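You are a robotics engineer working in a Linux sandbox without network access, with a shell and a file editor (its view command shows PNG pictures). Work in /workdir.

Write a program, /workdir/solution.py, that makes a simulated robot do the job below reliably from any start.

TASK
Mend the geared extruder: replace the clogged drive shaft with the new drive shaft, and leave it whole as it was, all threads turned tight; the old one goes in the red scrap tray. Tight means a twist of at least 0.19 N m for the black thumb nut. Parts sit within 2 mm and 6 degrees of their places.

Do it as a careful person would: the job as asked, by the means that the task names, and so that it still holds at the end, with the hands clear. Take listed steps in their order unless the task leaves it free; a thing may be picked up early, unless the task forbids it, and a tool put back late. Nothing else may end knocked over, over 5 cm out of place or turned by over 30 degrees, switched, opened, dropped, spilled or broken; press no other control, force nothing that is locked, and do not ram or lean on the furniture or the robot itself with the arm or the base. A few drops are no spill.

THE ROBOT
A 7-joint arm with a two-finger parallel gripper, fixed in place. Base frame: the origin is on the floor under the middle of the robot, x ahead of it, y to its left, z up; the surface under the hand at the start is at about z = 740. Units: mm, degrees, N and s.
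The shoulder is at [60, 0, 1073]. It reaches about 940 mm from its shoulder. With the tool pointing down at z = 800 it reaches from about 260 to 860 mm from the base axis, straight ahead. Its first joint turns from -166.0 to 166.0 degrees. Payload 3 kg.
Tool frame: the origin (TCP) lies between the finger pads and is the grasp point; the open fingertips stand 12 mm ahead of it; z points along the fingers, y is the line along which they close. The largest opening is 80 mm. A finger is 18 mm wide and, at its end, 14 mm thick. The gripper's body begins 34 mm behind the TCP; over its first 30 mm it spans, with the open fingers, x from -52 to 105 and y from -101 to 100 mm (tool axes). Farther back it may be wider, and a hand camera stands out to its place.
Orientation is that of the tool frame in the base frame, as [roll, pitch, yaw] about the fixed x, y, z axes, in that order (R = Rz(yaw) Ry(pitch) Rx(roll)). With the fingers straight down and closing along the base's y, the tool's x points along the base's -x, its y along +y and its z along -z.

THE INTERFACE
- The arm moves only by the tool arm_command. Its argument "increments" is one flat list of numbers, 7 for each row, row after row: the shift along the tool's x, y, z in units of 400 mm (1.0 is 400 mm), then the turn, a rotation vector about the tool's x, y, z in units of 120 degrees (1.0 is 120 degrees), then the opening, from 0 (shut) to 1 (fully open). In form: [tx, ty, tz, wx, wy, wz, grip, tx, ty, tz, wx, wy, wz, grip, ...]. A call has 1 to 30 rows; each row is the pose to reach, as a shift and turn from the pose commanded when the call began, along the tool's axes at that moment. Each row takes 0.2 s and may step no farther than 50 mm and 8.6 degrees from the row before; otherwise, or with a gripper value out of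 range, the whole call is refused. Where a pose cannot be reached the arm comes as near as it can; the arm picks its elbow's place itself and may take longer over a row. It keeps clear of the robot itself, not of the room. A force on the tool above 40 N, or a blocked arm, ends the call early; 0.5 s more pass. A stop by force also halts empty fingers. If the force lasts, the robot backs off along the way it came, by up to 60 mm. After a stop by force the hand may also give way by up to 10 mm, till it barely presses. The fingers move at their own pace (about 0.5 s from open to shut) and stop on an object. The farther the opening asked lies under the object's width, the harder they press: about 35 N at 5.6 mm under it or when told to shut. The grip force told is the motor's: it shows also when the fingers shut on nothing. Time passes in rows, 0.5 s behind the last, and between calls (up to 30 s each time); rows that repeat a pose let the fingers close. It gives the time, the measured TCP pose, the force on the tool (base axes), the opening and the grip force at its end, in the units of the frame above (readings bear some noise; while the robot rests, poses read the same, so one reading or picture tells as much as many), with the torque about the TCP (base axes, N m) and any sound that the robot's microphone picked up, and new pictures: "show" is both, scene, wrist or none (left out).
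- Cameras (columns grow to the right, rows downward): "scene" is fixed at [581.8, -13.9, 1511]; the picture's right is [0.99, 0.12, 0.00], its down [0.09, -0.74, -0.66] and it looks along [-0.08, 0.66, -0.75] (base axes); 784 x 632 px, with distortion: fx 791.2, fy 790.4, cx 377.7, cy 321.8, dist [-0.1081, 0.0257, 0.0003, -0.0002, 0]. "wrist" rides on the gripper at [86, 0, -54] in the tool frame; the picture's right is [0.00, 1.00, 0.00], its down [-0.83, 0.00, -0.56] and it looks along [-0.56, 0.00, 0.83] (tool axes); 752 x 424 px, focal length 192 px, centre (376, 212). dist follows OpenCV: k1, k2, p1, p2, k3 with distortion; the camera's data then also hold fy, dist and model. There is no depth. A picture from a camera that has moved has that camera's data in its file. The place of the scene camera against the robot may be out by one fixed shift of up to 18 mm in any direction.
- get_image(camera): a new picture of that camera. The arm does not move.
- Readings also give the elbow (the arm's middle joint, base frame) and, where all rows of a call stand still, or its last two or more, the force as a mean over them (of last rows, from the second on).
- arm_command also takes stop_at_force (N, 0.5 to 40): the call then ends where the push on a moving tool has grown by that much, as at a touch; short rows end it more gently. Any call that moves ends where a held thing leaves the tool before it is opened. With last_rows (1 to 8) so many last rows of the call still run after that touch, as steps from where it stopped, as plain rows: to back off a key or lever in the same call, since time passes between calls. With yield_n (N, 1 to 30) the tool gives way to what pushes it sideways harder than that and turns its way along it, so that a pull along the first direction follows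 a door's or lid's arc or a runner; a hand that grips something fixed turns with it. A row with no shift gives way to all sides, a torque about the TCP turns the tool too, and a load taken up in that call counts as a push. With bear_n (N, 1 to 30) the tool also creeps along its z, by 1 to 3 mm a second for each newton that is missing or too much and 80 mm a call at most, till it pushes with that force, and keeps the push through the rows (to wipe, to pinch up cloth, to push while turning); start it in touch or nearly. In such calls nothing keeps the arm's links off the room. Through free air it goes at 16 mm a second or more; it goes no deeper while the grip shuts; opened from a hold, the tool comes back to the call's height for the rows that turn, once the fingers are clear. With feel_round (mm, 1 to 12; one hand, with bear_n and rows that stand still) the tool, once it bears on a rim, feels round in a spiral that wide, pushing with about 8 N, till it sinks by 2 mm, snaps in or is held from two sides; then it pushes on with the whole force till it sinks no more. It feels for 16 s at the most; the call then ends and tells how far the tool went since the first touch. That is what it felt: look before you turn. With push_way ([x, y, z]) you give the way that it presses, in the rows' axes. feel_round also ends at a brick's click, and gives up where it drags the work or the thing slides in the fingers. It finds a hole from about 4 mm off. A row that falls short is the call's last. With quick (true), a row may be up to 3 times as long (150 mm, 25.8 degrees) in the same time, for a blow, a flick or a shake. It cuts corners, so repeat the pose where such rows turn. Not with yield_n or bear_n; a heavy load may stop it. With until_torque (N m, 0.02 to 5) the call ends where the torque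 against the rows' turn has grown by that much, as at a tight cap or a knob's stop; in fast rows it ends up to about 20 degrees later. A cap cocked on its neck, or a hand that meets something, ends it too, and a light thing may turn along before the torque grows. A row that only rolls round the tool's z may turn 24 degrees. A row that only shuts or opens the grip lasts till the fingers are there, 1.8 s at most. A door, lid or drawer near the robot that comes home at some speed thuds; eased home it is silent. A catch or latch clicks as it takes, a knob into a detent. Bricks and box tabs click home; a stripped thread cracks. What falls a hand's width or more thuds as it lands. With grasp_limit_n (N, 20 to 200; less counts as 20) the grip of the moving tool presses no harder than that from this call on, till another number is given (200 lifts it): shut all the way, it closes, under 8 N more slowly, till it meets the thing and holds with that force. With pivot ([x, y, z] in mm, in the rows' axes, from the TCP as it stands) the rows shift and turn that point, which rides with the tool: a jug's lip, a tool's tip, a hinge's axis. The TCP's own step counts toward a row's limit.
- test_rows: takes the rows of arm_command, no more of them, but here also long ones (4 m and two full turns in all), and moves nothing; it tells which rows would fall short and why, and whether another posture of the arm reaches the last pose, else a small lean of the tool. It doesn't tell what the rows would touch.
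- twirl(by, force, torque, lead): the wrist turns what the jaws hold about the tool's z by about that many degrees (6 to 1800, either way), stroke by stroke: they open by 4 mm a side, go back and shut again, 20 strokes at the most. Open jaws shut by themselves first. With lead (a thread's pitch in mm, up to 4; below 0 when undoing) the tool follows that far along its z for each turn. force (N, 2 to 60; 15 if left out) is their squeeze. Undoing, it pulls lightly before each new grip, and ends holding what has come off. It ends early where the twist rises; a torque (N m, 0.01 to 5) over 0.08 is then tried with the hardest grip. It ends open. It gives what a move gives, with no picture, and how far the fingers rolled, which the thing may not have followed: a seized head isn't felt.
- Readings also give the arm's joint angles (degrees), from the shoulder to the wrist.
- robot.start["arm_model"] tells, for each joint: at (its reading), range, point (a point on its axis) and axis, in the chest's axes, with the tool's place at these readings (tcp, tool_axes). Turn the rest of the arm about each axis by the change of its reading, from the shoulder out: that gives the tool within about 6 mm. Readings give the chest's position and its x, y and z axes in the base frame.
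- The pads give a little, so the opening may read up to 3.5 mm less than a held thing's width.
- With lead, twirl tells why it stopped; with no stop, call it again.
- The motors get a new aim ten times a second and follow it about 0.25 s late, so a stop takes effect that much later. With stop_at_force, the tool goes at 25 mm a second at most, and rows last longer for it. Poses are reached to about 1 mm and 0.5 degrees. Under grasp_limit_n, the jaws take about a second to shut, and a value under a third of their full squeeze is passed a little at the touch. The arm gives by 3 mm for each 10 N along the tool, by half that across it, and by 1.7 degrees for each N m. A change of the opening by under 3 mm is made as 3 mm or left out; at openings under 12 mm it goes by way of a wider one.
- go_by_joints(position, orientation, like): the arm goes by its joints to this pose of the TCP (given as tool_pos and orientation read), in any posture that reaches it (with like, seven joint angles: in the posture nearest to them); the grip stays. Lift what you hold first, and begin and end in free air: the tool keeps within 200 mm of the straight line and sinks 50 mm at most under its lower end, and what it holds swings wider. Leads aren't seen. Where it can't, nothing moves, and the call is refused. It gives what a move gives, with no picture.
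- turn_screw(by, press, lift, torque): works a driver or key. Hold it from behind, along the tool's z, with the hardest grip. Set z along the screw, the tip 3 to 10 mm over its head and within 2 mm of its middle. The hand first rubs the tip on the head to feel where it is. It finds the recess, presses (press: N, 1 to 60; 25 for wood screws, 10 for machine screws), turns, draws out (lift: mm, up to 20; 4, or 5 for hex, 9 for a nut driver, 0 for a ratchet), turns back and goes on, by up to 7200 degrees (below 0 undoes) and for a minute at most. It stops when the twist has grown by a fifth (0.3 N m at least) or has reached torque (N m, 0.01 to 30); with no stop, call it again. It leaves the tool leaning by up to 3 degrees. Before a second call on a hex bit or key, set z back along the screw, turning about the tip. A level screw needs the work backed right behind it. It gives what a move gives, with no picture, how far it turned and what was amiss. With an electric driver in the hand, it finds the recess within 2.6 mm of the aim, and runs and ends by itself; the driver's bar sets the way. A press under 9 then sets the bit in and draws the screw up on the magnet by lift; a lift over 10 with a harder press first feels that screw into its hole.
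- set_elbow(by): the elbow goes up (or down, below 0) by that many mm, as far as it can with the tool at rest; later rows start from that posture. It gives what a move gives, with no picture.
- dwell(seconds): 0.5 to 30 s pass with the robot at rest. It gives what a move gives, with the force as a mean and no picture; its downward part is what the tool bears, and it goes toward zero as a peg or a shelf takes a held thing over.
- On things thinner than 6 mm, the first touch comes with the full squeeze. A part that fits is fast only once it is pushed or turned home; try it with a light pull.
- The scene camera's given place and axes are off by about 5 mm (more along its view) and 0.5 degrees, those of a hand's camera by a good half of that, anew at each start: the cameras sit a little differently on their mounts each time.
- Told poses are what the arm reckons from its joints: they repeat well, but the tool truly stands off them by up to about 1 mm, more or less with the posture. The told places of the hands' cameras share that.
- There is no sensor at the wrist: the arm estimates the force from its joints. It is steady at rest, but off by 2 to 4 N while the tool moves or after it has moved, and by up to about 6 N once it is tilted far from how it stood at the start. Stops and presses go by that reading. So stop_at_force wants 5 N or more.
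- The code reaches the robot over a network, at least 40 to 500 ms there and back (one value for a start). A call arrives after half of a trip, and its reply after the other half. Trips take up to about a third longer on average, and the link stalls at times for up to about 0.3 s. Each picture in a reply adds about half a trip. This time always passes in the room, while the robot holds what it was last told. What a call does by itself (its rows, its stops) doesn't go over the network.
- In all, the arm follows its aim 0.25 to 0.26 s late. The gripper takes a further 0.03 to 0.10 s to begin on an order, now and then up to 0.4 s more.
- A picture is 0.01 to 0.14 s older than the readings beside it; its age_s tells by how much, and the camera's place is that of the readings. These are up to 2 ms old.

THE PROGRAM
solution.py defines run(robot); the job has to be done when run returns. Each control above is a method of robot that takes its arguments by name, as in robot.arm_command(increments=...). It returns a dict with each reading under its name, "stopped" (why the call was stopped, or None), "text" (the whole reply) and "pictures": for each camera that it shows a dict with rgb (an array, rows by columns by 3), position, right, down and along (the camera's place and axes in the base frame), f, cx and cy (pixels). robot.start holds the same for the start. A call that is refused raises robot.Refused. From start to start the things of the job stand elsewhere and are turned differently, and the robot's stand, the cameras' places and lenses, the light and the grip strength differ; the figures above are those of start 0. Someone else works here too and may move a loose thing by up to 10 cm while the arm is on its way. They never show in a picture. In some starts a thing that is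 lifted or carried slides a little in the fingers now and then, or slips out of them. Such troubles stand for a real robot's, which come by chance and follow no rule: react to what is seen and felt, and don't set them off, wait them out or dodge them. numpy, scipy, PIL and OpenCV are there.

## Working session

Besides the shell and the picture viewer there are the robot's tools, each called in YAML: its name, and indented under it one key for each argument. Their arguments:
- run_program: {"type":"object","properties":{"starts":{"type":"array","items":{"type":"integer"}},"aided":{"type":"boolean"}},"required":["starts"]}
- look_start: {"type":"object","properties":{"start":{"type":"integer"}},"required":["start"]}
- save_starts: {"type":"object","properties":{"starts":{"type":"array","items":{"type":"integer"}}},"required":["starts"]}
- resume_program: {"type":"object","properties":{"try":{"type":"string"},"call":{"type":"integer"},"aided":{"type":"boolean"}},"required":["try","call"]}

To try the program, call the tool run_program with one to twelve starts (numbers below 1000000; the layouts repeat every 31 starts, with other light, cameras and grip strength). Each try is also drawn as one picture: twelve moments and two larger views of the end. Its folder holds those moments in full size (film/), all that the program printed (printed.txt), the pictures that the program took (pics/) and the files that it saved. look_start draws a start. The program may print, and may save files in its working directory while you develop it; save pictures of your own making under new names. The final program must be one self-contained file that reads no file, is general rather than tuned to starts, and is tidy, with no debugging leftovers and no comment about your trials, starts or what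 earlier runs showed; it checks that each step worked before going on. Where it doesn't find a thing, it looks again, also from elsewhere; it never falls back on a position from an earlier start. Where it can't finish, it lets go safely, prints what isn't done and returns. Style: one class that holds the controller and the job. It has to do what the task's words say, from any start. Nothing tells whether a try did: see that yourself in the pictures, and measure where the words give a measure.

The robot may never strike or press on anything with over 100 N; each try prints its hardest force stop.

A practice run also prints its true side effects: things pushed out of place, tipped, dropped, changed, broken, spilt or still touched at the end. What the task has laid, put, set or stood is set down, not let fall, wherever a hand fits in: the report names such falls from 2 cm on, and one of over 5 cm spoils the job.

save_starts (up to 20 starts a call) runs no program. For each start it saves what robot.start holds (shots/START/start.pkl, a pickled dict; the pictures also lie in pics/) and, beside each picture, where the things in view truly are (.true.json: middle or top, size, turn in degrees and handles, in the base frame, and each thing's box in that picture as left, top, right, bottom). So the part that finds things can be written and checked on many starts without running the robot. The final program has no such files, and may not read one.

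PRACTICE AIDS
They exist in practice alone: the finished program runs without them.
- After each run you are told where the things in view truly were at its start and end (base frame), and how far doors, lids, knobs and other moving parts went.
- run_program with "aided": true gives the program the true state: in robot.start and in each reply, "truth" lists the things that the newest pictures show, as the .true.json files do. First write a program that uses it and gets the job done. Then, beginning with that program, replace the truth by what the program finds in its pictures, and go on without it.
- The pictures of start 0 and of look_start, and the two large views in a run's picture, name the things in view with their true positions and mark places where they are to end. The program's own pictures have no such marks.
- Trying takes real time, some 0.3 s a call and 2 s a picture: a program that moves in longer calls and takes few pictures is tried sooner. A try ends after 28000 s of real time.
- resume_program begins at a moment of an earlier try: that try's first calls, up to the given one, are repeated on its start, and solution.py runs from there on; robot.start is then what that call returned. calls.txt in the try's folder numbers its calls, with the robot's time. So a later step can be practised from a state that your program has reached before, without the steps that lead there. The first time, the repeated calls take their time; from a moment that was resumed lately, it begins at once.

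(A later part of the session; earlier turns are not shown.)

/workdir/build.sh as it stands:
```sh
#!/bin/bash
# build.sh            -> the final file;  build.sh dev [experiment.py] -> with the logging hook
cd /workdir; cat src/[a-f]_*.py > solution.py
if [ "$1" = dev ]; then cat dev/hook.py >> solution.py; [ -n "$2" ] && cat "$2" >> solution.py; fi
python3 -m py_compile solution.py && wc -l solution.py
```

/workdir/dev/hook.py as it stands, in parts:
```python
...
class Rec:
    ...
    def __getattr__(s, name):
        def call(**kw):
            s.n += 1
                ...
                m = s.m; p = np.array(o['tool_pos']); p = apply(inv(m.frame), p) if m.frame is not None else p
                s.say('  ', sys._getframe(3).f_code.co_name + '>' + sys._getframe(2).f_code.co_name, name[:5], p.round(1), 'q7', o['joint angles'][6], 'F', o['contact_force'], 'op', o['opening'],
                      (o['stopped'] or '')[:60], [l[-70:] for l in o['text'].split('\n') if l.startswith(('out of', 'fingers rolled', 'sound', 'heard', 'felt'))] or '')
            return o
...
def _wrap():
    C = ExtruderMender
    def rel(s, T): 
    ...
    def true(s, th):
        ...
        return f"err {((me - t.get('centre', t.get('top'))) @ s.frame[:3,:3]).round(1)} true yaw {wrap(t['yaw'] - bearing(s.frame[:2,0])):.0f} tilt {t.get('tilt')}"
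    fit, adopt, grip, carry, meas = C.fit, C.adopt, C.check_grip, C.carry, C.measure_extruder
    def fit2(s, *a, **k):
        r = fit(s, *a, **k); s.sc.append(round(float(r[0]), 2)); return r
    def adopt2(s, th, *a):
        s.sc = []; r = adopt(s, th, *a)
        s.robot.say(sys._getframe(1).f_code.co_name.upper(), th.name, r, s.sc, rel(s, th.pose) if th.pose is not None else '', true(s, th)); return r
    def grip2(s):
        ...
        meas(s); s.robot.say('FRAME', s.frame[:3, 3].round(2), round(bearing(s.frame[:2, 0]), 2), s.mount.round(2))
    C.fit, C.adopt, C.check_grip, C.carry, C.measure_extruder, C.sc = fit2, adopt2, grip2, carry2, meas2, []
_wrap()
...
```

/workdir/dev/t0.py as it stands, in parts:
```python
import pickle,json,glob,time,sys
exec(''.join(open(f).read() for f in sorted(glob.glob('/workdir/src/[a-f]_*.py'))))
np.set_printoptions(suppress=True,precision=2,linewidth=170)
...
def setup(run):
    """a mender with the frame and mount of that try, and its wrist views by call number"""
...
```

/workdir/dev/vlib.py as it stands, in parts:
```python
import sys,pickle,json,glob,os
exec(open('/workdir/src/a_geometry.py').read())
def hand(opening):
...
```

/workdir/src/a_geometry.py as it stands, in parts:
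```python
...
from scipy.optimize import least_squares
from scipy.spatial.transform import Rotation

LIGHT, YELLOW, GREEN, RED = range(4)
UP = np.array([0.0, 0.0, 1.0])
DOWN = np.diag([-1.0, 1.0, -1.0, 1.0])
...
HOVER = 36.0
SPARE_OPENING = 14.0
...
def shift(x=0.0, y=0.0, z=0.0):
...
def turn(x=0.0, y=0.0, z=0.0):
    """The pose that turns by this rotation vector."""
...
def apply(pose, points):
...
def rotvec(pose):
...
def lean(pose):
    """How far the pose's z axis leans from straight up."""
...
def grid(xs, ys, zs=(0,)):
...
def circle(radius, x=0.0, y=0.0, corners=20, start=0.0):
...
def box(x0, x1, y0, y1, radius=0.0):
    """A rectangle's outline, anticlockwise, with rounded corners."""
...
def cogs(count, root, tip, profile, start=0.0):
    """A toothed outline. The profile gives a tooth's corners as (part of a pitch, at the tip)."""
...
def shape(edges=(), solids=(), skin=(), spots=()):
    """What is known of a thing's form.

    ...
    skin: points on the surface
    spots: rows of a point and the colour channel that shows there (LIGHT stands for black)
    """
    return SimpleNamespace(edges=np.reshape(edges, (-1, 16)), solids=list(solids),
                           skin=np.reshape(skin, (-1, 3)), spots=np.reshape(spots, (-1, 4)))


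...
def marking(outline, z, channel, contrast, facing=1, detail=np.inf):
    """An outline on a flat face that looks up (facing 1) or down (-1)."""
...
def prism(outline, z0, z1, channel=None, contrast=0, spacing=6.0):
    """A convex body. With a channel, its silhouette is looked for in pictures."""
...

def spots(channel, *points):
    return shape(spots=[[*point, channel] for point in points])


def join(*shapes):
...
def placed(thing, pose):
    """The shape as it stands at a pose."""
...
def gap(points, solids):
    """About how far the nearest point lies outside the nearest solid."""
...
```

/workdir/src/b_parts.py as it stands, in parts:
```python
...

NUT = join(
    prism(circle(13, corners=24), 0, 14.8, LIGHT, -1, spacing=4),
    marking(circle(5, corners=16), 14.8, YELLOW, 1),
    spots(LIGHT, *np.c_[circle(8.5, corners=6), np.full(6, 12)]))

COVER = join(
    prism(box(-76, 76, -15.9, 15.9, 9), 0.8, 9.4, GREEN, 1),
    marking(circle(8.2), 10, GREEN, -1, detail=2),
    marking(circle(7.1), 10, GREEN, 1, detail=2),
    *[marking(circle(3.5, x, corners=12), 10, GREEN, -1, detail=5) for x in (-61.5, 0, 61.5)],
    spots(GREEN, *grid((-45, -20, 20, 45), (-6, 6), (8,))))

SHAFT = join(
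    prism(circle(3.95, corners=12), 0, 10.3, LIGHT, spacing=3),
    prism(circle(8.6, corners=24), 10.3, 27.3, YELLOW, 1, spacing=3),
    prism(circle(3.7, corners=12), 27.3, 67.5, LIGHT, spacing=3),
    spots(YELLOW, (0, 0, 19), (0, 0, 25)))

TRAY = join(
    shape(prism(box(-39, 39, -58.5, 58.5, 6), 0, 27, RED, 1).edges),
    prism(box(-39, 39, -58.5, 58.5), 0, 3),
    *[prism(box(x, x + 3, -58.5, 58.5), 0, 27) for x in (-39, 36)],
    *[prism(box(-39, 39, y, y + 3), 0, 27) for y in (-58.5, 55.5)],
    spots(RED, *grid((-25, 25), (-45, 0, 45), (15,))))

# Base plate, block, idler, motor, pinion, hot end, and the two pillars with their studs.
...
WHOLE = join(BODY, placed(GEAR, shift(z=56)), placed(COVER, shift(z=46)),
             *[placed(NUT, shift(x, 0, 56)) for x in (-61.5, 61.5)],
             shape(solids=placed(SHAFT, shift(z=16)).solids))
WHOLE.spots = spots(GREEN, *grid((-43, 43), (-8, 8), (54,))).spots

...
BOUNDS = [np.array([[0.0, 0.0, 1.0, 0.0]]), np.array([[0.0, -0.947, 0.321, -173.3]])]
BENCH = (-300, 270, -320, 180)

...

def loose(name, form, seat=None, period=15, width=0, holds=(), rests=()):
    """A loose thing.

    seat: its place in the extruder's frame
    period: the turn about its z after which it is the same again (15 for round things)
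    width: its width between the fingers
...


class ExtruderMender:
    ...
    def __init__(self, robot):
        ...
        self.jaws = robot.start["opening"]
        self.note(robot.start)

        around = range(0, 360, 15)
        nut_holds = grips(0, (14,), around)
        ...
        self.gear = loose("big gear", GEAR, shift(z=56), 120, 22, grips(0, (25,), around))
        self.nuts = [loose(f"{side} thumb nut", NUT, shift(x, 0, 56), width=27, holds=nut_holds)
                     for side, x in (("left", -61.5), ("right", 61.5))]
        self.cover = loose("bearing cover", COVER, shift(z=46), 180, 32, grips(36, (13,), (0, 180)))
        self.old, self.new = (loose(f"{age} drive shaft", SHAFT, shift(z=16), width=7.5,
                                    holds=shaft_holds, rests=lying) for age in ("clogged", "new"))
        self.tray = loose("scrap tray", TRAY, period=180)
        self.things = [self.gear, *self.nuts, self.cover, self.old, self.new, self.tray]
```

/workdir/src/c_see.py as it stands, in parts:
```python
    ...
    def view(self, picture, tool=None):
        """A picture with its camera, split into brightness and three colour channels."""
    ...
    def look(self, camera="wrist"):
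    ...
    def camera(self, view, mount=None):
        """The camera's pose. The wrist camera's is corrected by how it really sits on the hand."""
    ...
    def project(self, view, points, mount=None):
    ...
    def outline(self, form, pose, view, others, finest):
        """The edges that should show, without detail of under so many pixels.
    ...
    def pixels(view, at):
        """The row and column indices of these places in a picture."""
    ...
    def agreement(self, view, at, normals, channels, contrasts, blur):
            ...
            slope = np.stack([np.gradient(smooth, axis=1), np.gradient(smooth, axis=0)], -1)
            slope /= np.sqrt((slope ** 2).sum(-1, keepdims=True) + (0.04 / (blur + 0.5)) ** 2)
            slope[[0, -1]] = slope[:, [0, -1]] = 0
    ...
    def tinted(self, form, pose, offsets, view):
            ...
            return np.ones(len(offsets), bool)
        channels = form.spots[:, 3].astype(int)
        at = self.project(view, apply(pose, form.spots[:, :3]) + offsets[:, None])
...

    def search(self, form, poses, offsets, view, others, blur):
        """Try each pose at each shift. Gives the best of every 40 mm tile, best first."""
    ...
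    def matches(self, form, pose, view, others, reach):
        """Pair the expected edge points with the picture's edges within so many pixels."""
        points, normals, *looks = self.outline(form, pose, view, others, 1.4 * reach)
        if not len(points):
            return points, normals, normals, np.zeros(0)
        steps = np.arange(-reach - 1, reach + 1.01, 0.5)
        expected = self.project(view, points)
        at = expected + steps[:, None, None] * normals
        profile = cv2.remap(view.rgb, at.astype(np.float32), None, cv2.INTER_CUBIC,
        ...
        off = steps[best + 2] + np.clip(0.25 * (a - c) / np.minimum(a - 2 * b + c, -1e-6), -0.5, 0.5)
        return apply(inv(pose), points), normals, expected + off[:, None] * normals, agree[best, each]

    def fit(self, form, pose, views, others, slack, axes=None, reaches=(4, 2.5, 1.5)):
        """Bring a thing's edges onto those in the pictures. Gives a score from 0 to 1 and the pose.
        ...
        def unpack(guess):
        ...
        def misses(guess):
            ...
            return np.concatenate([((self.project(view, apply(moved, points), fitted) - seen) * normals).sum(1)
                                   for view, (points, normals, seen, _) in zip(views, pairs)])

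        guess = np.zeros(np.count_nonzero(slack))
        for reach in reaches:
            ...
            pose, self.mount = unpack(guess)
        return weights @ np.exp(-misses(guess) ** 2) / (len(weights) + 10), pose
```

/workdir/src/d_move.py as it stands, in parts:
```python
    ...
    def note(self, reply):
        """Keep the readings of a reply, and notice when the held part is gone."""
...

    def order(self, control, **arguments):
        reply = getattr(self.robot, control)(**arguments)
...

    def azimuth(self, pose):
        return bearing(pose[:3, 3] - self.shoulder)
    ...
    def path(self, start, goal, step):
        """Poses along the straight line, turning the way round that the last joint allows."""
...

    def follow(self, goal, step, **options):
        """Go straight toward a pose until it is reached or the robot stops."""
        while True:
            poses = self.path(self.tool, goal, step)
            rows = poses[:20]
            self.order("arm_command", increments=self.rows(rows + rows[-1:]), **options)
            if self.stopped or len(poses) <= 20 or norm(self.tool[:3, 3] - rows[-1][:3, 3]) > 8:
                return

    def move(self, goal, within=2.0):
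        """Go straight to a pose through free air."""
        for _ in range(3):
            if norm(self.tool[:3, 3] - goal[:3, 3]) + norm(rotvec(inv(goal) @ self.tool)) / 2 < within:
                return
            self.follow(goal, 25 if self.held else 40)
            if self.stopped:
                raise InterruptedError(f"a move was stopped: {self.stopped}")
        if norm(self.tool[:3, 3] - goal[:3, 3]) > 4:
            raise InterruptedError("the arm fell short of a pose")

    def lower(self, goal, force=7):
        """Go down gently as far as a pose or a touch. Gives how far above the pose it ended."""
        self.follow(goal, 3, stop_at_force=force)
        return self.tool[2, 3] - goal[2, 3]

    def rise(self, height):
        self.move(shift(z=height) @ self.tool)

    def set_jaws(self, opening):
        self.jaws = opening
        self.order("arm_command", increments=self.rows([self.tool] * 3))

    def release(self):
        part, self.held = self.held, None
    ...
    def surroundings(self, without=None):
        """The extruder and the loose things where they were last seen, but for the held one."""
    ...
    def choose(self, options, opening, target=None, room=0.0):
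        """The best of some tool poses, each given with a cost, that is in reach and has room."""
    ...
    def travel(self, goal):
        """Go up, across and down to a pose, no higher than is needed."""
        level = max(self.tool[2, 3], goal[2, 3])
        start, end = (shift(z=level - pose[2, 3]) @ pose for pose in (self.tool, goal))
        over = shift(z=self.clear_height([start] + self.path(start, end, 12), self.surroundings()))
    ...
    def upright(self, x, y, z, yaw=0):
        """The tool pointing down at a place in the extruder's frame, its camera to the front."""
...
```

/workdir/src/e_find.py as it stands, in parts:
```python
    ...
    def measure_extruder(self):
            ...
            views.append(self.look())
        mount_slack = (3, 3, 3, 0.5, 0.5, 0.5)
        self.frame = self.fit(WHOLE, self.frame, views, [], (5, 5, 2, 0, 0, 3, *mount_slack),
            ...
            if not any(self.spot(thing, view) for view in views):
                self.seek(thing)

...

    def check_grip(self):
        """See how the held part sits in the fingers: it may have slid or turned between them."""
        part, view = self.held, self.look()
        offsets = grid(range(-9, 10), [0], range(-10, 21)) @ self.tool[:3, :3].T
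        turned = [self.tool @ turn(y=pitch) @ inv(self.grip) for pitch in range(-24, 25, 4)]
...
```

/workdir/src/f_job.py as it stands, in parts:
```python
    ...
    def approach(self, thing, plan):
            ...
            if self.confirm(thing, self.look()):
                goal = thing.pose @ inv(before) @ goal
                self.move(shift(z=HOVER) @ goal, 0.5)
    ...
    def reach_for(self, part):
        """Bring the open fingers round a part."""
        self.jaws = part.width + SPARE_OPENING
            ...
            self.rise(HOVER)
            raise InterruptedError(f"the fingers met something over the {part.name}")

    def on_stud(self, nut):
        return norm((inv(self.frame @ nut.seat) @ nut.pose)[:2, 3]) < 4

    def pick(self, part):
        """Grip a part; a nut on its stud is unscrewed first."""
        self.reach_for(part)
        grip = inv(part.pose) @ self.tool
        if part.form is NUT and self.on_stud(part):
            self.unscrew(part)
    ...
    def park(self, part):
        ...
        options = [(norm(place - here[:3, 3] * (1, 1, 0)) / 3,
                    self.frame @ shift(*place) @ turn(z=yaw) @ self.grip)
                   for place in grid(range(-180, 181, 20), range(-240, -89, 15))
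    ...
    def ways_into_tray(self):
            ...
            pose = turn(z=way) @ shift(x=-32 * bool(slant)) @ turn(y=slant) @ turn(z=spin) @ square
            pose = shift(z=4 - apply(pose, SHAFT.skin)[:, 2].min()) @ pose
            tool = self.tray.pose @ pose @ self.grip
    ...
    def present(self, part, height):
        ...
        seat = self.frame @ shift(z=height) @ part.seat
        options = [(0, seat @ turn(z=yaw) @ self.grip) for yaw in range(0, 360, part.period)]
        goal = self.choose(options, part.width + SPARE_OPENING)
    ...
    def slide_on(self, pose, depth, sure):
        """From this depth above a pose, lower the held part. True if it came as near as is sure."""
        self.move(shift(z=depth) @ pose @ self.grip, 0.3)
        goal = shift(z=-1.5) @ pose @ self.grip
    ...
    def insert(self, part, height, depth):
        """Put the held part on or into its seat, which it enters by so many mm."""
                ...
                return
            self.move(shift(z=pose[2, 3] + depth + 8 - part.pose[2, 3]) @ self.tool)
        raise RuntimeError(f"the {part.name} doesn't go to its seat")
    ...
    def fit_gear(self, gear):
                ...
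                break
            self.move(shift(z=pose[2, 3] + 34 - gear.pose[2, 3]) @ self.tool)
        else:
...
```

```bash
cd /workdir; python3 - <<'E'
import re
def sub(f,a,b,n=1):
    s=open(f).read(); assert a in s,(f,a); open(f,'w').write(s.replace(a,b) if n==0 else s.replace(a,b,n))
def between(f,a,b,new):
    s=open(f).read(); i=s.index(a); j=s.index(b,i); open(f,'w').write(s[:i]+new+s[j:])
A,B,C,D,E,F=['src/'+x+'.py' for x in('a_geometry','b_parts','c_see','d_move','e_find','f_job')]
sub(A,"LIGHT, YELLOW, GREEN, RED = range(4)","LIGHT, YELLOW, GREEN, RED, ANY = range(5)")
sub(A,"spots: rows of a point and the colour channel that shows there (LIGHT stands for black)","spots: rows of a point, a colour channel (LIGHT stands for black) and whether it shows there")
sub(A,"np.reshape(spots, (-1, 4))","np.reshape(spots, (-1, 5))")
sub(A,'''def spots(channel, *points):
    return shape(spots=[[*point, channel] for point in points])''','''def spots(channel, points, shows=True):
    return shape(spots=[[*point, channel, shows] for point in points])''')
between(B,"NUT = join(","TRAY = join(",'''NUT = join(
    shape(prism(cogs(12, 12.3, 13.5, [(-0.41, 0), (-0.08, 1), (0.08, 1), (0.41, 0)]),
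                4.9, 14.7, LIGHT, -1, spacing=10).edges),
    prism(circle(12.7), 4.9, 14.7),
    prism(circle(8), 0, 4.9),
    marking(circle(4.95, corners=16), 14.7, YELLOW, 1),
    spots(LIGHT, np.c_[circle(8.5, corners=6), np.full(6, 12)]))

COVER = join(
    prism(box(-76, 76, -15.9, 15.9, 9), 0.8, 9.4, GREEN, 1),
    *[marking(circle(radius), 10, GREEN, contrast, detail=2)
      for radius, contrast in ((10.65, -1), (9.05, 1), (5.55, -1))],
    *[marking(circle(3.6, x, corners=12), 10, GREEN, -1, detail=5) for x in (-61.5, 61.5)],
    spots(GREEN, grid((-45, -20, 20, 45), (-6, 6), (8,))))

# The new shaft's hob is brass all over; the old one's is partly covered by the clog.
NEW_SHAFT, OLD_SHAFT = (join(
    prism(circle(3.95, corners=12), 0, 10.3, ANY, spacing=3),
    prism(circle(8.6, corners=24), 10.3, 27.3, *hob, spacing=3),
    prism(circle(3.7, corners=12), 27.3, 67.5, ANY, spacing=3),
    spots(YELLOW, grid((-4, 4), (-4, 4), (13, 25))),
    spots(YELLOW, [*grid([0], [0], (45, 55, 65)), *grid((-12, 12), (-12, 12), (19,))], False))
    for hob in ((YELLOW, 1), (ANY, 0)))

''')
sub(B,"spots(RED, *grid((-25, 25), (-45, 0, 45), (15,)))","spots(RED, grid((-25, 25), (-45, 0, 45), (15,)))")
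sub(B,"""shape(solids=placed(SHAFT, shift(z=16)).solids))
WHOLE.spots = spots(GREEN, *grid((-43, 43), (-8, 8), (54,))).spots""","""shape(solids=placed(OLD_SHAFT, shift(z=16)).solids))
WHOLE.spots = spots(GREEN, grid((-43, 43), (-8, 8), (54,))).spots""")
sub(B,"BENCH = (-300, 270, -320, 180)","BENCH = (-300, 262, -315, 180)")
sub(B,"period=15, width=0","period=0, width=0")
sub(B,"period: the turn about its z after which it is the same again (15 for round things)","period: the turn about its z after which it is the same again (0 for a round thing)")
sub(B,"NUT, shift(x, 0, 56), width=27, holds=nut_holds)","NUT, shift(x, 0, 56), 30, 27, nut_holds)")
sub(B,'''        self.old, self.new = (loose(f"{age} drive shaft", SHAFT, shift(z=16), width=7.5,
                                    holds=shaft_holds, rests=lying) for age in ("clogged", "new"))
''','''        self.old = loose("clogged drive shaft", OLD_SHAFT, shift(z=16), 0, 7.5, shaft_holds, lying)
        self.new = loose("new drive shaft", NEW_SHAFT, shift(z=16), 0, 7.5, shaft_holds, lying)
''')
sub(B,'''        self.note(robot.start)
''','''        self.note(robot.start)
        self.aim = self.tool
''')
# vision
sub(C,'''            slope /= np.sqrt(''','''            steepest = norm(slope, axis=-1).argmax(-1)[..., None, None]
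            slope = np.concatenate([slope, np.take_along_axis(slope, steepest, 2)], 2)
            slope /= np.sqrt(''')
between(C,"        channels = form.spots[:, 3]","    def search(",'''        channels, wanted = form.spots[:, 3].astype(int), form.spots[:, 4] > 0
        at = self.project(view, apply(pose, form.spots[:, :3]) + offsets[:, None])
        values = view.colours[(*self.pixels(view, at), channels)]
        shows = np.where(channels == LIGHT, values < -0.3, values > np.array([0, 0.2, 0.12, 0.5])[channels])
        shows &= ((at > 0) & (at < view.size)).all(-1)
        return (shows[:, wanted].mean(1) > 0.3) & (shows[:, ~wanted].sum(1) < 3)

''')
between(C,"        guess = np.zeros(np.count","        return weights @",'''        def cost(guess):
            scaled = weights * misses(guess) / (reach / 4)
            return np.r_[reach / 4 * np.sign(scaled) * np.sqrt(np.log1p(scaled ** 2)), 0.7 * guess]

        guess = np.zeros(np.count_nonzero(slack))
        for reach in reaches:
            pairs = [self.matches(form, pose, view, others, reach) for view in views]
            weights = np.concatenate([pair[3] for pair in pairs])
            guess = least_squares(cost, guess, max_nfev=15).x
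            pose, self.mount = unpack(guess)
''')
# moving
between(D,"    def order(","    def azimuth(",'''    def order(self, control, aim=None, **arguments):
        """Call a control. The next rows start from its aim, or from where it ended short of that."""
        reply = getattr(self.robot, control)(**arguments)
        try:
            self.note(reply)
        finally:
            reached = aim is not None and not self.stopped and "out of reach" not in reply["text"]
            self.aim = aim if reached else self.tool
        return reply

    def rows(self, poses):
        steps = [inv(self.aim) @ pose for pose in poses]
        return [float(value) for step in steps
                for value in (*step[:3, 3] / 400, *rotvec(step) / 120, self.jaws / 80)]

''')
between(D,"    def follow(","    def release(",'''    def follow(self, goal, step, **options):
        """Go straight toward a pose until it is reached or the arm stops short of it."""
        poses = self.path(self.aim, goal, step)
        for first in range(0, len(poses), 22):
            rows = poses[first:first + 22]
            self.order("arm_command", rows[-1], increments=self.rows(rows + rows[-1:]), **options)
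            if self.aim is not rows[-1]:
                return

    def move(self, goal):
        """Go straight to a pose through free air."""
        if np.allclose(goal, self.aim, atol=1e-3):
            return
        self.follow(goal, 25 if self.held else 40)
        if self.stopped or norm(self.tool[:3, 3] - goal[:3, 3]) > 4:
            raise InterruptedError(self.stopped or "the arm fell short of a pose")

    def lower(self, goal, force=7):
        """Go down gently as far as a pose or a touch. Gives how far above the pose it ended."""
        self.follow(goal, 3, stop_at_force=force)
        return self.tool[2, 3] - goal[2, 3]

    def rise(self, height):
        self.move(shift(z=height) @ self.aim)

    def set_jaws(self, opening):
        self.jaws = opening
        self.order("arm_command", self.aim, increments=self.rows([self.aim] * 3))

''')
sub(D,'''        level = max(self.tool[2, 3], goal[2, 3])
        start, end = (shift(z=level - pose[2, 3]) @ pose for pose in (self.tool, goal))''','''        level = max(self.aim[2, 3], goal[2, 3])
        start, end = (shift(z=level - pose[2, 3]) @ pose for pose in (self.aim, goal))''')
# finding
between(E,"        mount_slack = (3, 3","    def check_grip(",'''        self.frame = self.fit(WHOLE, self.frame, views, [], (5, 5, 0, 0, 0, 3, 3, 3, 10, 0.5, 0.5, 0.5),
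                              reaches=(10, 6, 4, 2.5))[1]
        self.jaws = self.gear.width + SPARE_OPENING
        self.move(self.upright(0, 0, 110))
        on_disc = self.upright(0, 0, 79.4)
        self.frame = shift(z=self.lower(shift(z=-15) @ on_disc) - 15) @ self.frame
        if not self.stopped:
            raise RuntimeError("the fingers don't feel the big gear")
        self.rise(HOVER)
        score, self.frame = self.fit(WHOLE, self.frame, views, [], (3, 3, 0, 0, 0, 2, 3, 3, 10, 0.5, 0.5, 0.5),
                                     reaches=(6, 4, 2.5, 1.5))
        if score < 0.4:
            raise RuntimeError("the pictures of the extruder don't agree")
        for part in (self.gear, *self.nuts, self.cover, self.old):
            part.pose = self.frame @ part.seat
        for thing in (self.tray, self.new):
            score, pose = max((self.spot(thing, view) for view in views), key=lambda item: item[0])
            thing.pose = pose if score > 0.2 else None
            if score < 0.5:
                self.seek(thing)

    def best_fit(self, thing, poses, view):
        """Refine some guesses of a thing's pose. Gives the score and the pose of the best."""
        others, fits = self.surroundings(thing).solids, [(0, None)]
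        for pose in poses:
            slack = (2, 2, 0, 0, 0, 4 * bool(thing.period)) if lean(pose) < 1 else (2, 2, 0.3, 2, 2, 4)
            fits.append(self.fit(thing.form, pose, [view], others, slack))
        return max(fits, key=lambda item: item[0])

    def confirm(self, thing, view):
        """Whether a thing is within a few mm of where it was thought to be; refines its pose."""
        yaws = range(-16, 15, 4) if thing.period else [0]
        found = self.search(thing.form, [thing.pose @ turn(z=yaw) for yaw in yaws],
                            grid(range(-7, 8), range(-7, 8)), view, self.surroundings(thing).solids, 1)
        score, pose = self.best_fit(thing, [thing.pose] + found[:3], view)
        if score > 0.3:
            thing.pose = pose
        return score > 0.3

    def spot(self, thing, view):
        """The score and pose of the best match of a thing anywhere on the table in this picture."""
        cells = grid(np.arange(*BENCH[:2], 2.5), np.arange(*BENCH[2:], 2.5)) @ self.frame[:3, :3].T
        cells = cells[norm(cells + self.frame[:3, 3] - self.camera(view)[:3, 3], axis=1) < 380]
        poses = [turn(z=yaw) for yaw in range(0, thing.period or 1, 6)]
        poses += [turn(z=yaw) @ rest for rest in thing.rests for yaw in range(0, 360, 8)]
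        others = self.surroundings(thing).solids
        found = self.search(thing.form, [self.frame @ pose for pose in poses], cells, view, others, 1.5)
        middle = thing.form.skin.mean(0, keepdims=True)
        found = [pose for pose in found[:40] if gap(apply(pose, middle), others) > 2]
        return self.best_fit(thing, found[:8], view)

    def seek(self, thing):
        """Look for a thing from above: where it last was, then from all round the extruder."""
        places = [(0, -100), (0, 110), (-170, -80), (170, -80), (-170, 90), (170, 90), (0, -240)]
        if thing.pose is not None:
            places.insert(0, (inv(self.frame) @ thing.pose)[:2, 3])
        for x, y in places:
            options = [(abs(back) / 3, self.upright(x, y - back, 150) @ turn(y=tilt))
                       for back in range(-90, 181, 30) for tilt in (0, -15)]
            self.travel(self.choose(options, self.opening))
            score, pose = self.spot(thing, self.look())
            if score > 0.33:
                thing.pose = pose
                return
        raise RuntimeError(f"the {thing.name} isn't to be seen")

''')
s=open(E).read(); i=s.index("        offsets = grid(range(-9, 10)")
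open(E,'w').write(s[:i]+'''        offsets = grid(range(-4, 5), [0], range(-8, 21)) @ self.tool[:3, :3].T
        turned = [self.tool @ turn(y=pitch) @ inv(self.grip) @ turn(z=yaw) for pitch in range(-24, 25, 4)
                  for yaw in (range(0, 30, 6) if part.form is NUT else [0])]
        guesses = [part.pose] + self.search(part.form, turned, offsets, view, [], 1)[:4]
        slack = (0.5, 0.2, 2, 0.3, 2, 0.2 if part is self.cover else 3)
        fits = [self.fit(part.form, pose, [view], [], slack, self.tool) for pose in guesses]
        score, pose = max(fits, key=lambda item: item[0] + 0.04 * (item is fits[0]))
        if score > 0.25:
            part.pose, self.grip = pose, inv(pose) @ self.tool
''')
# job
between(F,"                goal = thing.pose @ inv(before)","            self.seek(thing)",'''                moved = (thing.pose - before)[:3, 3]
                goal = shift(*moved) @ goal if thing.period < 180 else thing.pose @ inv(before) @ goal
                self.move(shift(z=HOVER) @ goal)
                return goal
''')
sub(F,'''        """Bring the open fingers round a part."""''','''        """Bring the open fingers round a part. Gives how they will hold it."""''')
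sub(F,'''met something over the {part.name}")
''','''met something over the {part.name}")
        x, _, z = (inv(goal) @ self.tool)[:3, 3]
        return inv(part.pose) @ goal @ shift(x, 0, z)
''')
sub(F,'''        self.reach_for(part)
        grip = inv(part.pose) @ self.tool
''','''        grip = self.reach_for(part)
        off = (inv(self.frame) @ part.pose - part.seat)[:3, 3]
        if norm(off) < 1.5:
            part.seat[:3, 3] += off
''')
sub(B,'''NEW_SHAFT, shift(z=16), 0''','''NEW_SHAFT, self.old.seat, 0''')
sub(F,"apply(pose, SHAFT.skin)","apply(pose, OLD_SHAFT.skin)")
sub(F,"range(0, 360, part.period)]","range(0, 360, part.period or 15)]")
sub(F,"@ self.grip, 0.3)","@ self.grip)")
sub(F,"part.pose[2, 3]) @ self.tool)","part.pose[2, 3]) @ self.aim)")
sub(F,"self.move(shift(z=pose[2, 3] + depth + 8 - part.pose[2, 3]) @ self.aim)","self.rise(pose[2, 3] + depth + 8 - part.pose[2, 3])")
sub(F,"self.move(shift(z=pose[2, 3] + 34 - gear.pose[2, 3]) @ self.tool)","self.rise(pose[2, 3] + 34 - gear.pose[2, 3])")
H='dev/hook.py'
sub(H,"C.fit, C.adopt, C.check_grip, C.carry, C.measure_extruder\n","C.fit, C.best_fit, C.check_grip, C.carry, C.measure_extruder\n")
sub(H,"C.fit, C.adopt, C.check_grip, C.carry, C.measure_extruder, C.sc","C.fit, C.best_fit, C.check_grip, C.carry, C.measure_extruder, C.sc")
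sub(H,"th.name, r, s.sc, rel(s, th.pose) if th.pose is not None else '', true(s, th)); return r","th.name, s.sc, *((rel(s, r[1]), true(s, SimpleNamespace(name=th.name, pose=r[1]))) if r[1] is not None else ())); return r")
sub(H,"sys._getframe(3).f_code.co_name + '>' + sys._getframe(2).f_code.co_name","sys._getframe(3).f_code.co_name + '>' + sys._getframe(2).f_code.co_name")
sub(H,"(o['stopped'] or '')[:60]","re.sub('stopped in (row \\\\d+): the force on the tool changed.*', r'TOUCH', o['stopped'] or '')[:60]")
E
./build.sh dev; cd dev; cat > t6.py <<'E'
from t0 import *
m,V=setup('027_start16')
for p in (m.gear,*m.nuts,m.cover,m.old): p.pose=m.frame@p.seat
def L(T): return None if T is None else ((inv(m.frame)@T)[:3,3],round(lean(T)))
for th in(m.tray,m.new):
    for k in(3,5,8,10): t=time.time(); s,T=m.spot(th,V[k]); print(th.name,k,round(s,2),L(T),round(time.time()-t,1))
m.tray.pose=m.frame@shift(205.5,16); m.gear.pose=m.nuts[0].pose=m.nuts[1].pose=m.cover.pose=m.old.pose=None
s,T=m.spot(m.old,V[104]); print('old',s,L(T))
for th in (m.gear,m.nuts[0],m.cover):
  for k in(104,93,84): t=time.time(); s,T=m.spot(th,V[k]); print(th.name,k,round(s,2),L(T),round(time.time()-t,1))
for k,p,h in((23,m.gear,25),(43,m.nuts[0],14),(63,m.nuts[1],14),(77,m.cover,13),(97,m.old,56)):
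    m.held=p; m.tool=V[k].tool; m.grip=shift(36*(p is m.cover),0,h)@DOWN
    if p is m.gear: m.grip=turn(z=90)@m.grip
    g=m.grip; p.pose=m.tool@inv(g); m.look=lambda:V[k]; m.check_grip(); d=inv(m.grip)@g; print(p.name,d[:3,3],rotvec(d),m.fit(p.form,p.pose,[V[k]],[],(.1,0,0,0,0,0))[0])
E
python3 t6.py
```

```text
1061 solution.py
scrap tray 3 0.19 (array([203.64, -39.96,   0.  ]), 0) 1.3
scrap tray 5 0.65 (array([206.07,  15.61,   0.  ]), 0) 2.6
scrap tray 8 0.05 (array([-157.57,  -27.94,    0.  ]), 0) 1.3
scrap tray 10 0.63 (array([205.77,  16.31,   0.  ]), 0) 3.7
new drive shaft 3 0.21 (array([ 265.66, -130.18,   10.28]), 92) 2.7
new drive shaft 5 0.33 (array([142.25, -14.11,  10.25]), 93) 4.6
new drive shaft 8 0.58 (array([-230.84,  -53.14,    0.  ]), 0) 4.2
new drive shaft 10 0.55 (array([-230.04,  -52.8 ,    0.  ]), 0) 5.5
old 0.4745788768285617 (array([205.93,  51.97,  10.23]), 93)
big gear 104 0.19 (array([-59.82,  66.81,   0.  ]), 0) 6.7
big gear 93 0.12 (array([ 82.03, -24.4 ,   0.  ]), 0) 5.7
big gear 84 0.69 (array([   0.19, -102.82,    0.  ]), 0) 10.9
left thumb nut 104 0.53 (array([ 80.05, -88.9 ,   0.  ]), 0) 0.7
left thumb nut 93 0.39 (array([239.79,  99.77,   0.  ]), 0) 0.7
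left thumb nut 84 0.55 (array([ 79.7 , -89.18,   0.  ]), 0) 1.0
bearing cover 104 0 None 0.7
bearing cover 93 0 None 0.8
bearing cover 84 0.39 (array([ 100.44, -147.82,    0.  ]), 0) 2.0
big gear [0.84 0.28 5.3 ] [-0.11  0.72  0.43] 0.5011374635738732
left thumb nut [-0.02  0.09 -0.12] [-0.05 -0.65  2.31] 0.4302246855798445
right thumb nut [-0.04  0.2   1.89] [  0.39  -2.42 -16.44] 0.4126284374193501
bearing cover [0.82 0.09 0.26] [ 0.01 -0.37  0.24] 0.6843602482921902
clogged drive shaft [ 0.16  0.45 -0.02] [-0.42  0.74 -0.34] 0.4989114956519805
```

```bash
cd /workdir; cat > dev/ed.py <<'E'
def sub(f,a,b,n=1):
    s=open(f).read(); assert a in s,(f,a); open(f,'w').write(s.replace(a,b) if n==0 else s.replace(a,b,n))
def between(f,a,b,new):
    s=open(f).read(); i=s.index(a); j=s.index(b,i) if b else len(s); open(f,'w').write(s[:i]+new+s[j:])
A,B,C,D,E,F=['/workdir/src/'+x+'.py' for x in('a_geometry','b_parts','c_see','d_move','e_find','f_job')]
H='/workdir/dev/hook.py'
E
cd dev; python3 - <<'X'
from ed import *
sub(C,'''        """Pair the expected edge points with the picture's edges within so many pixels."""
        points, normals, *looks = self.outline(form, pose, view, others, 1.4 * reach)
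        if not len(points):
            return points, normals, normals, np.zeros(0)''','''        """Pair the expected edge points with the picture's edges within so many pixels.

        Gives the points in the thing's frame, their normals, where they are seen, weights and channels.
        """
        points, normals, *looks = self.outline(form, pose, view, others, 1.4 * reach)
        if not len(points):
            return points, normals, normals, np.zeros(0), looks[0]''')
sub(C,"        return apply(inv(pose), points), normals, expected + off[:, None] * normals, agree[best, each]","        seen = expected + off[:, None] * normals\n        return apply(inv(pose), points), normals, seen, agree[best, each], looks[0]")
sub(C,"(points, normals, seen, _) in","(points, normals, seen, *_) in")
sub(C,"            weights = np.concatenate([pair[3] for pair in pairs])\n","            weights, channels = (np.concatenate([pair[i] for pair in pairs]) for i in (3, 4))\n")
sub(C,"        return weights @ np.exp(-misses(guess) ** 2) / (len(weights) + 10), pose\n",'''        counts = np.bincount(channels, minlength=1)
        scores = np.bincount(channels, weights * np.exp(-misses(guess) ** 2), 1) / (counts + 5)
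        return (gmean(scores[counts > 4] + 0.01) if counts.max() > 20 else 0.0), pose
''')
sub(A,"from scipy.spatial.transform import Rotation\n","from scipy.spatial.transform import Rotation\nfrom scipy.stats import gmean\n")
sub(E,"if score > 0.33:","if score > 0.38:")
X
python3 t6.py; cd ..; ./build.sh dev
```

```text
scrap tray 3 0.22 (array([203.64, -39.96,   0.  ]), 0) 1.5
scrap tray 5 0.71 (array([206.07,  15.61,   0.  ]), 0) 2.9
scrap tray 8 0.07 (array([-157.57,  -27.94,    0.  ]), 0) 1.2
scrap tray 10 0.68 (array([205.77,  16.31,   0.  ]), 0) 3.5
new drive shaft 3 0.2 (array([ 265.66, -130.18,   10.28]), 92) 2.7
new drive shaft 5 0.39 (array([142.25, -14.11,  10.25]), 93) 4.5
new drive shaft 8 0.59 (array([-230.84,  -53.14,    0.  ]), 0) 3.3
new drive shaft 10 0.56 (array([-230.04,  -52.8 ,    0.  ]), 0) 5.1
old 0.5131679657941378 (array([205.93,  51.97,  10.23]), 93)
big gear 104 0.05 (array([-100.56,   17.47,    0.  ]), 0) 6.7
big gear 93 0.13 (array([ 82.03, -24.4 ,   0.  ]), 0) 6.0
big gear 84 0.71 (array([   0.19, -102.82,    0.  ]), 0) 11.6
left thumb nut 104 0.34 (array([ 80.32, -88.69,   0.  ]), 0) 0.8
left thumb nut 93 0 None 0.7
left thumb nut 84 0.24 (array([ 79.7 , -89.18,   0.  ]), 0) 1.1
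bearing cover 104 0 None 0.7
bearing cover 93 0 None 0.8
bearing cover 84 0.44 (array([ 100.44, -147.82,    0.  ]), 0) 1.9
big gear [0.84 0.28 5.3 ] [-0.11  0.72  0.43] 0.5246817193461404
left thumb nut [-0.02  0.09 -0.12] [-0.05 -0.65  2.31] 0.32544427732615905
right thumb nut [-0.04  0.2   1.89] [  0.39  -2.42 -16.44] 0.3540033419462639
bearing cover [0.82 0.09 0.26] [ 0.01 -0.37  0.24] 0.7182889283024064
clogged drive shaft [ 0.16  0.45 -0.02] [-0.42  0.74 -0.34] 0.5445480310556932
1068 solution.py
```

run_program:
  starts: [0,16,1,13]
  aided: true

```text
start 0: the program ran to its end; ended at 1148 s after 204 calls; force stops 0; side effects: none; picture: runs/028_start0/film.png
truly, at the start (base frame, mm): idler bearing middle [543.0, 543.0, 775.0], turned -45.0 degrees; new drive shaft middle [370.0, 605.0, 775.0], turned -26.0 degrees; green bearing cover middle [559.0, 559.0, 791.0], turned -45.0 degrees; small white gear middle [587.0, 587.0, 807.0], turned 45.0 degrees; big white gear middle [559.0, 559.0, 808.0], turned -45.0 degrees; black thumb nut middle [515.0, 602.0, 803.0], turned -45.0 degrees; black thumb nut middle [602.0, 515.0, 803.0], turned -45.0 degrees; clogged drive shaft middle [559.0, 559.0, 790.0], turned -45.0 degrees; red scrap tray top [714.0, 424.0, 744.0], turned -45.0 degrees; orange shaft holder middle [449.0, 689.0, 747.0], turned -45.0 degrees
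truly, at the end (base frame, mm): idler bearing middle [543.0, 543.0, 775.0], turned -45.0 degrees; new drive shaft middle [559.0, 559.0, 790.0], turned -46.0 degrees; green bearing cover middle [559.0, 559.0, 791.0], turned -45.0 degrees; small white gear middle [587.0, 587.0, 807.0], turned 50.0 degrees; big white gear middle [559.0, 559.0, 808.0], turned -45.0 degrees; black thumb nut middle [515.0, 602.0, 803.0], turned 129.0 degrees; black thumb nut middle [602.0, 515.0, 803.0], turned 70.0 degrees; clogged drive shaft middle [715.0, 423.0, 753.0], turned -45.0 degrees; red scrap tray top [715.0, 425.0, 744.0], turned -45.0 degrees; orange shaft holder middle [449.0, 689.0, 747.0], turned -45.0 degrees; red scrap tray middle [715.0, 425.0, 754.0], turned -45.0 degrees; leaflet middle [716.0, 787.0, 873.0], turned -45.0 degrees; narrow terminal block middle [328.0, 789.0, 754.0], turned -45.0 degrees; wide terminal block middle [304.0, 813.0, 754.0], turned -45.0 degrees; white thumb nut middle [382.0, 870.0, 747.0], turned -45.0 degrees; white plug holder middle [290.0, 827.0, 745.0], turned -45.0 degrees
truly, parts that move: brown pizza box inner wall turns from 90 (shut) to 0 (open) degrees: 0 at the start, 0 to 0 on the way, 0 at the end; brown pizza box wall top turns from 90 (shut) to 0 (open) degrees: -0 at the start, -0 to -0 on the way, -0 at the end; brown pizza box left front ear turns from 90 (shut) to 0 (open) degrees: -0 at the start, -0 to -0 on the way, -0 at the end; brown pizza box front wall turns from 90 (shut) to 0 (open) degrees: -0 at the start, -0 to -0 on the way, -0 at the end; brown pizza box left side turns from 90 (shut) to 0 (open) degrees: 0 at the start, 0 to 0 on the way, 0 at the end
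The extruder is mended.
t 1148.3 calls 204 cpu 67

start 16: the program ran to its end; ended at 1149 s after 237 calls; force stops 0; side effects: none; picture: runs/028_start16/film.png
truly, at the start (base frame, mm): idler bearing middle [100.0, 668.0, 775.0], turned 0.0 degrees; new drive shaft middle [-130.0, 637.0, 775.0], turned 130.0 degrees; green bearing cover middle [100.0, 690.0, 791.0], turned 0.0 degrees; small white gear middle [100.0, 731.0, 807.0], turned 90.0 degrees; big white gear middle [100.0, 690.0, 808.0], turned 0.0 degrees; black thumb nut middle [38.0, 690.0, 803.0], turned 0.0 degrees; black thumb nut middle [162.0, 690.0, 803.0], turned 0.0 degrees; clogged drive shaft middle [100.0, 690.0, 790.0], turned 0.0 degrees; red scrap tray top [305.0, 705.0, 744.0], turned 0.0 degrees; orange shaft holder middle [-70.0, 705.0, 747.0], turned 0.0 degrees
truly, at the end (base frame, mm): idler bearing middle [100.0, 668.0, 775.0], turned 0.0 degrees; new drive shaft middle [100.0, 690.0, 790.0], turned 127.0 degrees; green bearing cover middle [100.0, 690.0, 791.0], turned 0.0 degrees; small white gear middle [100.0, 731.0, 807.0], turned 90.0 degrees; big white gear middle [100.0, 586.0, 752.0], turned 0.0 degrees; black thumb nut middle [38.0, 690.0, 803.0], turned 80.0 degrees; black thumb nut middle [180.0, 605.0, 747.0], turned -169.0 degrees; clogged drive shaft middle [304.0, 703.0, 753.0], turned -1.0 degrees; red scrap tray top [305.0, 706.0, 744.0], turned 0.0 degrees; orange shaft holder middle [-70.0, 705.0, 747.0], turned 0.0 degrees; leaflet middle [47.0, 992.0, 873.0], turned -5.0 degrees; narrow terminal block middle [-226.0, 690.0, 754.0], turned 0.0 degrees; red scrap tray middle [305.0, 706.0, 754.0], turned 0.0 degrees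; wide terminal block middle [-260.0, 690.0, 754.0], turned 0.0 degrees; white thumb nut middle [-245.0, 785.0, 747.0], turned 0.0 degrees; white plug holder middle [-280.0, 690.0, 745.0], turned 0.0 degrees
truly, parts that move: brown pizza box inner wall turns from 90 (shut) to 0 (open) degrees: 0 at the start, 0 to 0 on the way, 0 at the end; brown pizza box wall top turns from 90 (shut) to 0 (open) degrees: -0 at the start, -0 to -0 on the way, -0 at the end; brown pizza box left front ear turns from 90 (shut) to 0 (open) degrees: -0 at the start, -0 to -0 on the way, -0 at the end; brown pizza box front wall turns from 90 (shut) to 0 (open) degrees: -0 at the start, -0 to -0 on the way, -0 at the end; brown pizza box right front ear turns from 90 (shut) to 0 (open) degrees: -0 at the start, -0 to -0 on the way, -0 at the end
Giving up: the left thumb nut doesn't get tight. Not done: tighten the left thumb nut; put on the right thumb nut; tighten the right thumb nut; put on the big gear.
t 1149.3 calls 237 cpu 67

start 1: the program ran to its end; ended at 713 s after 204 calls; force stops 0; side effects: none; picture: runs/028_start1/film.png
truly, at the start (base frame, mm): idler bearing middle [472.0, -614.0, 775.0], turned -135.0 degrees; new drive shaft middle [353.0, -661.0, 775.0], turned -140.0 degrees; green bearing cover middle [488.0, -629.0, 791.0], turned -135.0 degrees; small white gear middle [517.0, -658.0, 807.0], turned -45.0 degrees; big white gear middle [488.0, -629.0, 808.0], turned -135.0 degrees; black thumb nut middle [532.0, -585.0, 803.0], turned -135.0 degrees; black thumb nut middle [444.0, -673.0, 803.0], turned -135.0 degrees; clogged drive shaft middle [488.0, -629.0, 790.0], turned -135.0 degrees; red scrap tray top [354.0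, -785.0, 744.0], turned -135.0 degrees
truly, at the end (base frame, mm): idler bearing middle [472.0, -614.0, 775.0], turned -135.0 degrees; new drive shaft middle [355.0, -638.0, 775.0], turned -156.0 degrees; green bearing cover middle [503.0, -446.0, 745.0], turned -46.0 degrees; small white gear middle [517.0, -658.0, 807.0], turned -45.0 degrees; big white gear middle [415.0, -556.0, 752.0], turned -135.0 degrees; black thumb nut middle [480.0, -508.0, 747.0], turned 35.0 degrees; black thumb nut middle [335.0, -591.0, 747.0], turned 65.0 degrees; clogged drive shaft middle [353.0, -787.0, 753.0], turned -134.0 degrees; red scrap tray top [354.0, -786.0, 744.0], turned -135.0 degrees; red scrap tray middle [354.0, -786.0, 754.0], turned -135.0 degrees; brown pizza box inner wall middle [163.0, -841.0, 741.0], turned to 0.0 degrees (shut 90.0, open 0.0); orange shaft holder middle [619.0, -520.0, 747.0], turned -135.0 degrees; brown pizza box wall top middle [143.0, -861.0, 741.0], turned to -0.0 degrees (shut 90.0, open 0.0); leaflet middle [703.0, -744.0, 873.0], turned -142.0 degrees; brown pizza box front wall middle [124.0, -880.0, 741.0], turned to -0.0 degrees (shut 90.0, open 0.0); brown pizza box right front ear middle [50.0, -805.0, 741.0], turned to -0.0 degrees (shut 90.0, open 0.0)
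truly, parts that move: brown pizza box inner wall turns from 90 (shut) to 0 (open) degrees: 0 at the start, 0 to 0 on the way, 0 at the end; brown pizza box wall top turns from 90 (shut) to 0 (open) degrees: -0 at the start, -0 to -0 on the way, -0 at the end; brown pizza box left front ear turns from 90 (shut) to 0 (open) degrees: -0 at the start, -0 to -0 on the way, -0 at the end; brown pizza box front wall turns from 90 (shut) to 0 (open) degrees: -0 at the start, -0 to -0 on the way, -0 at the end; brown pizza box right front ear turns from 90 (shut) to 0 (open) degrees: -0 at the start, -0 to -0 on the way, -0 at the end
Giving up: the new drive shaft doesn't go to its seat. Not done: put in the new drive shaft; put on the bearing cover; put on the left thumb nut; tighten the left thumb nut; put on the right thumb nut; tighten the right thumb nut; put on the big gear.
t 713.3 calls 204 cpu 69

start 13: the program ran to its end; ended at 31 s after 18 calls; force stops 0; side effects: none; picture: runs/028_start13/film.png
truly, at the start (base frame, mm): idler bearing middle [50.0, 618.0, 775.0], turned 0.0 degrees; new drive shaft middle [56.0, 803.0, 775.0], turned 23.0 degrees; green bearing cover middle [50.0, 640.0, 791.0], turned 0.0 degrees; small white gear middle [50.0, 681.0, 807.0], turned 90.0 degrees; big white gear middle [50.0, 640.0, 808.0], turned 0.0 degrees; black thumb nut middle [-12.0, 640.0, 803.0], turned 0.0 degrees; black thumb nut middle [112.0, 640.0, 803.0], turned 0.0 degrees; clogged drive shaft middle [50.0, 640.0, 790.0], turned 0.0 degrees; red scrap tray top [255.0, 655.0, 744.0], turned 0.0 degrees
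truly, at the end (base frame, mm): idler bearing middle [50.0, 618.0, 775.0], turned 0.0 degrees; new drive shaft middle [56.0, 803.0, 775.0], turned 23.0 degrees; green bearing cover middle [50.0, 640.0, 791.0], turned 0.0 degrees; small white gear middle [50.0, 681.0, 807.0], turned 90.0 degrees; big white gear middle [50.0, 640.0, 808.0], turned 0.0 degrees; black thumb nut middle [-12.0, 640.0, 803.0], turned 0.0 degrees; black thumb nut middle [112.0, 640.0, 803.0], turned 0.0 degrees; clogged drive shaft middle [50.0, 640.0, 790.0], turned 0.0 degrees; red scrap tray top [255.0, 655.0, 744.0], turned 0.0 degrees
Giving up: the arm can't get to the extruder. Not done: measure it; take off the big gear; take off the left thumb nut; take off the right thumb nut; take off the bearing cover; scrap the clogged drive shaft; put in the new drive shaft; put on the bearing cover; put on the left thumb nut; tighten the left thumb nut; put on the right thumb nut; tighten the right thumb nut; put on the big gear.
t 30.6 calls 18 cpu 10
```

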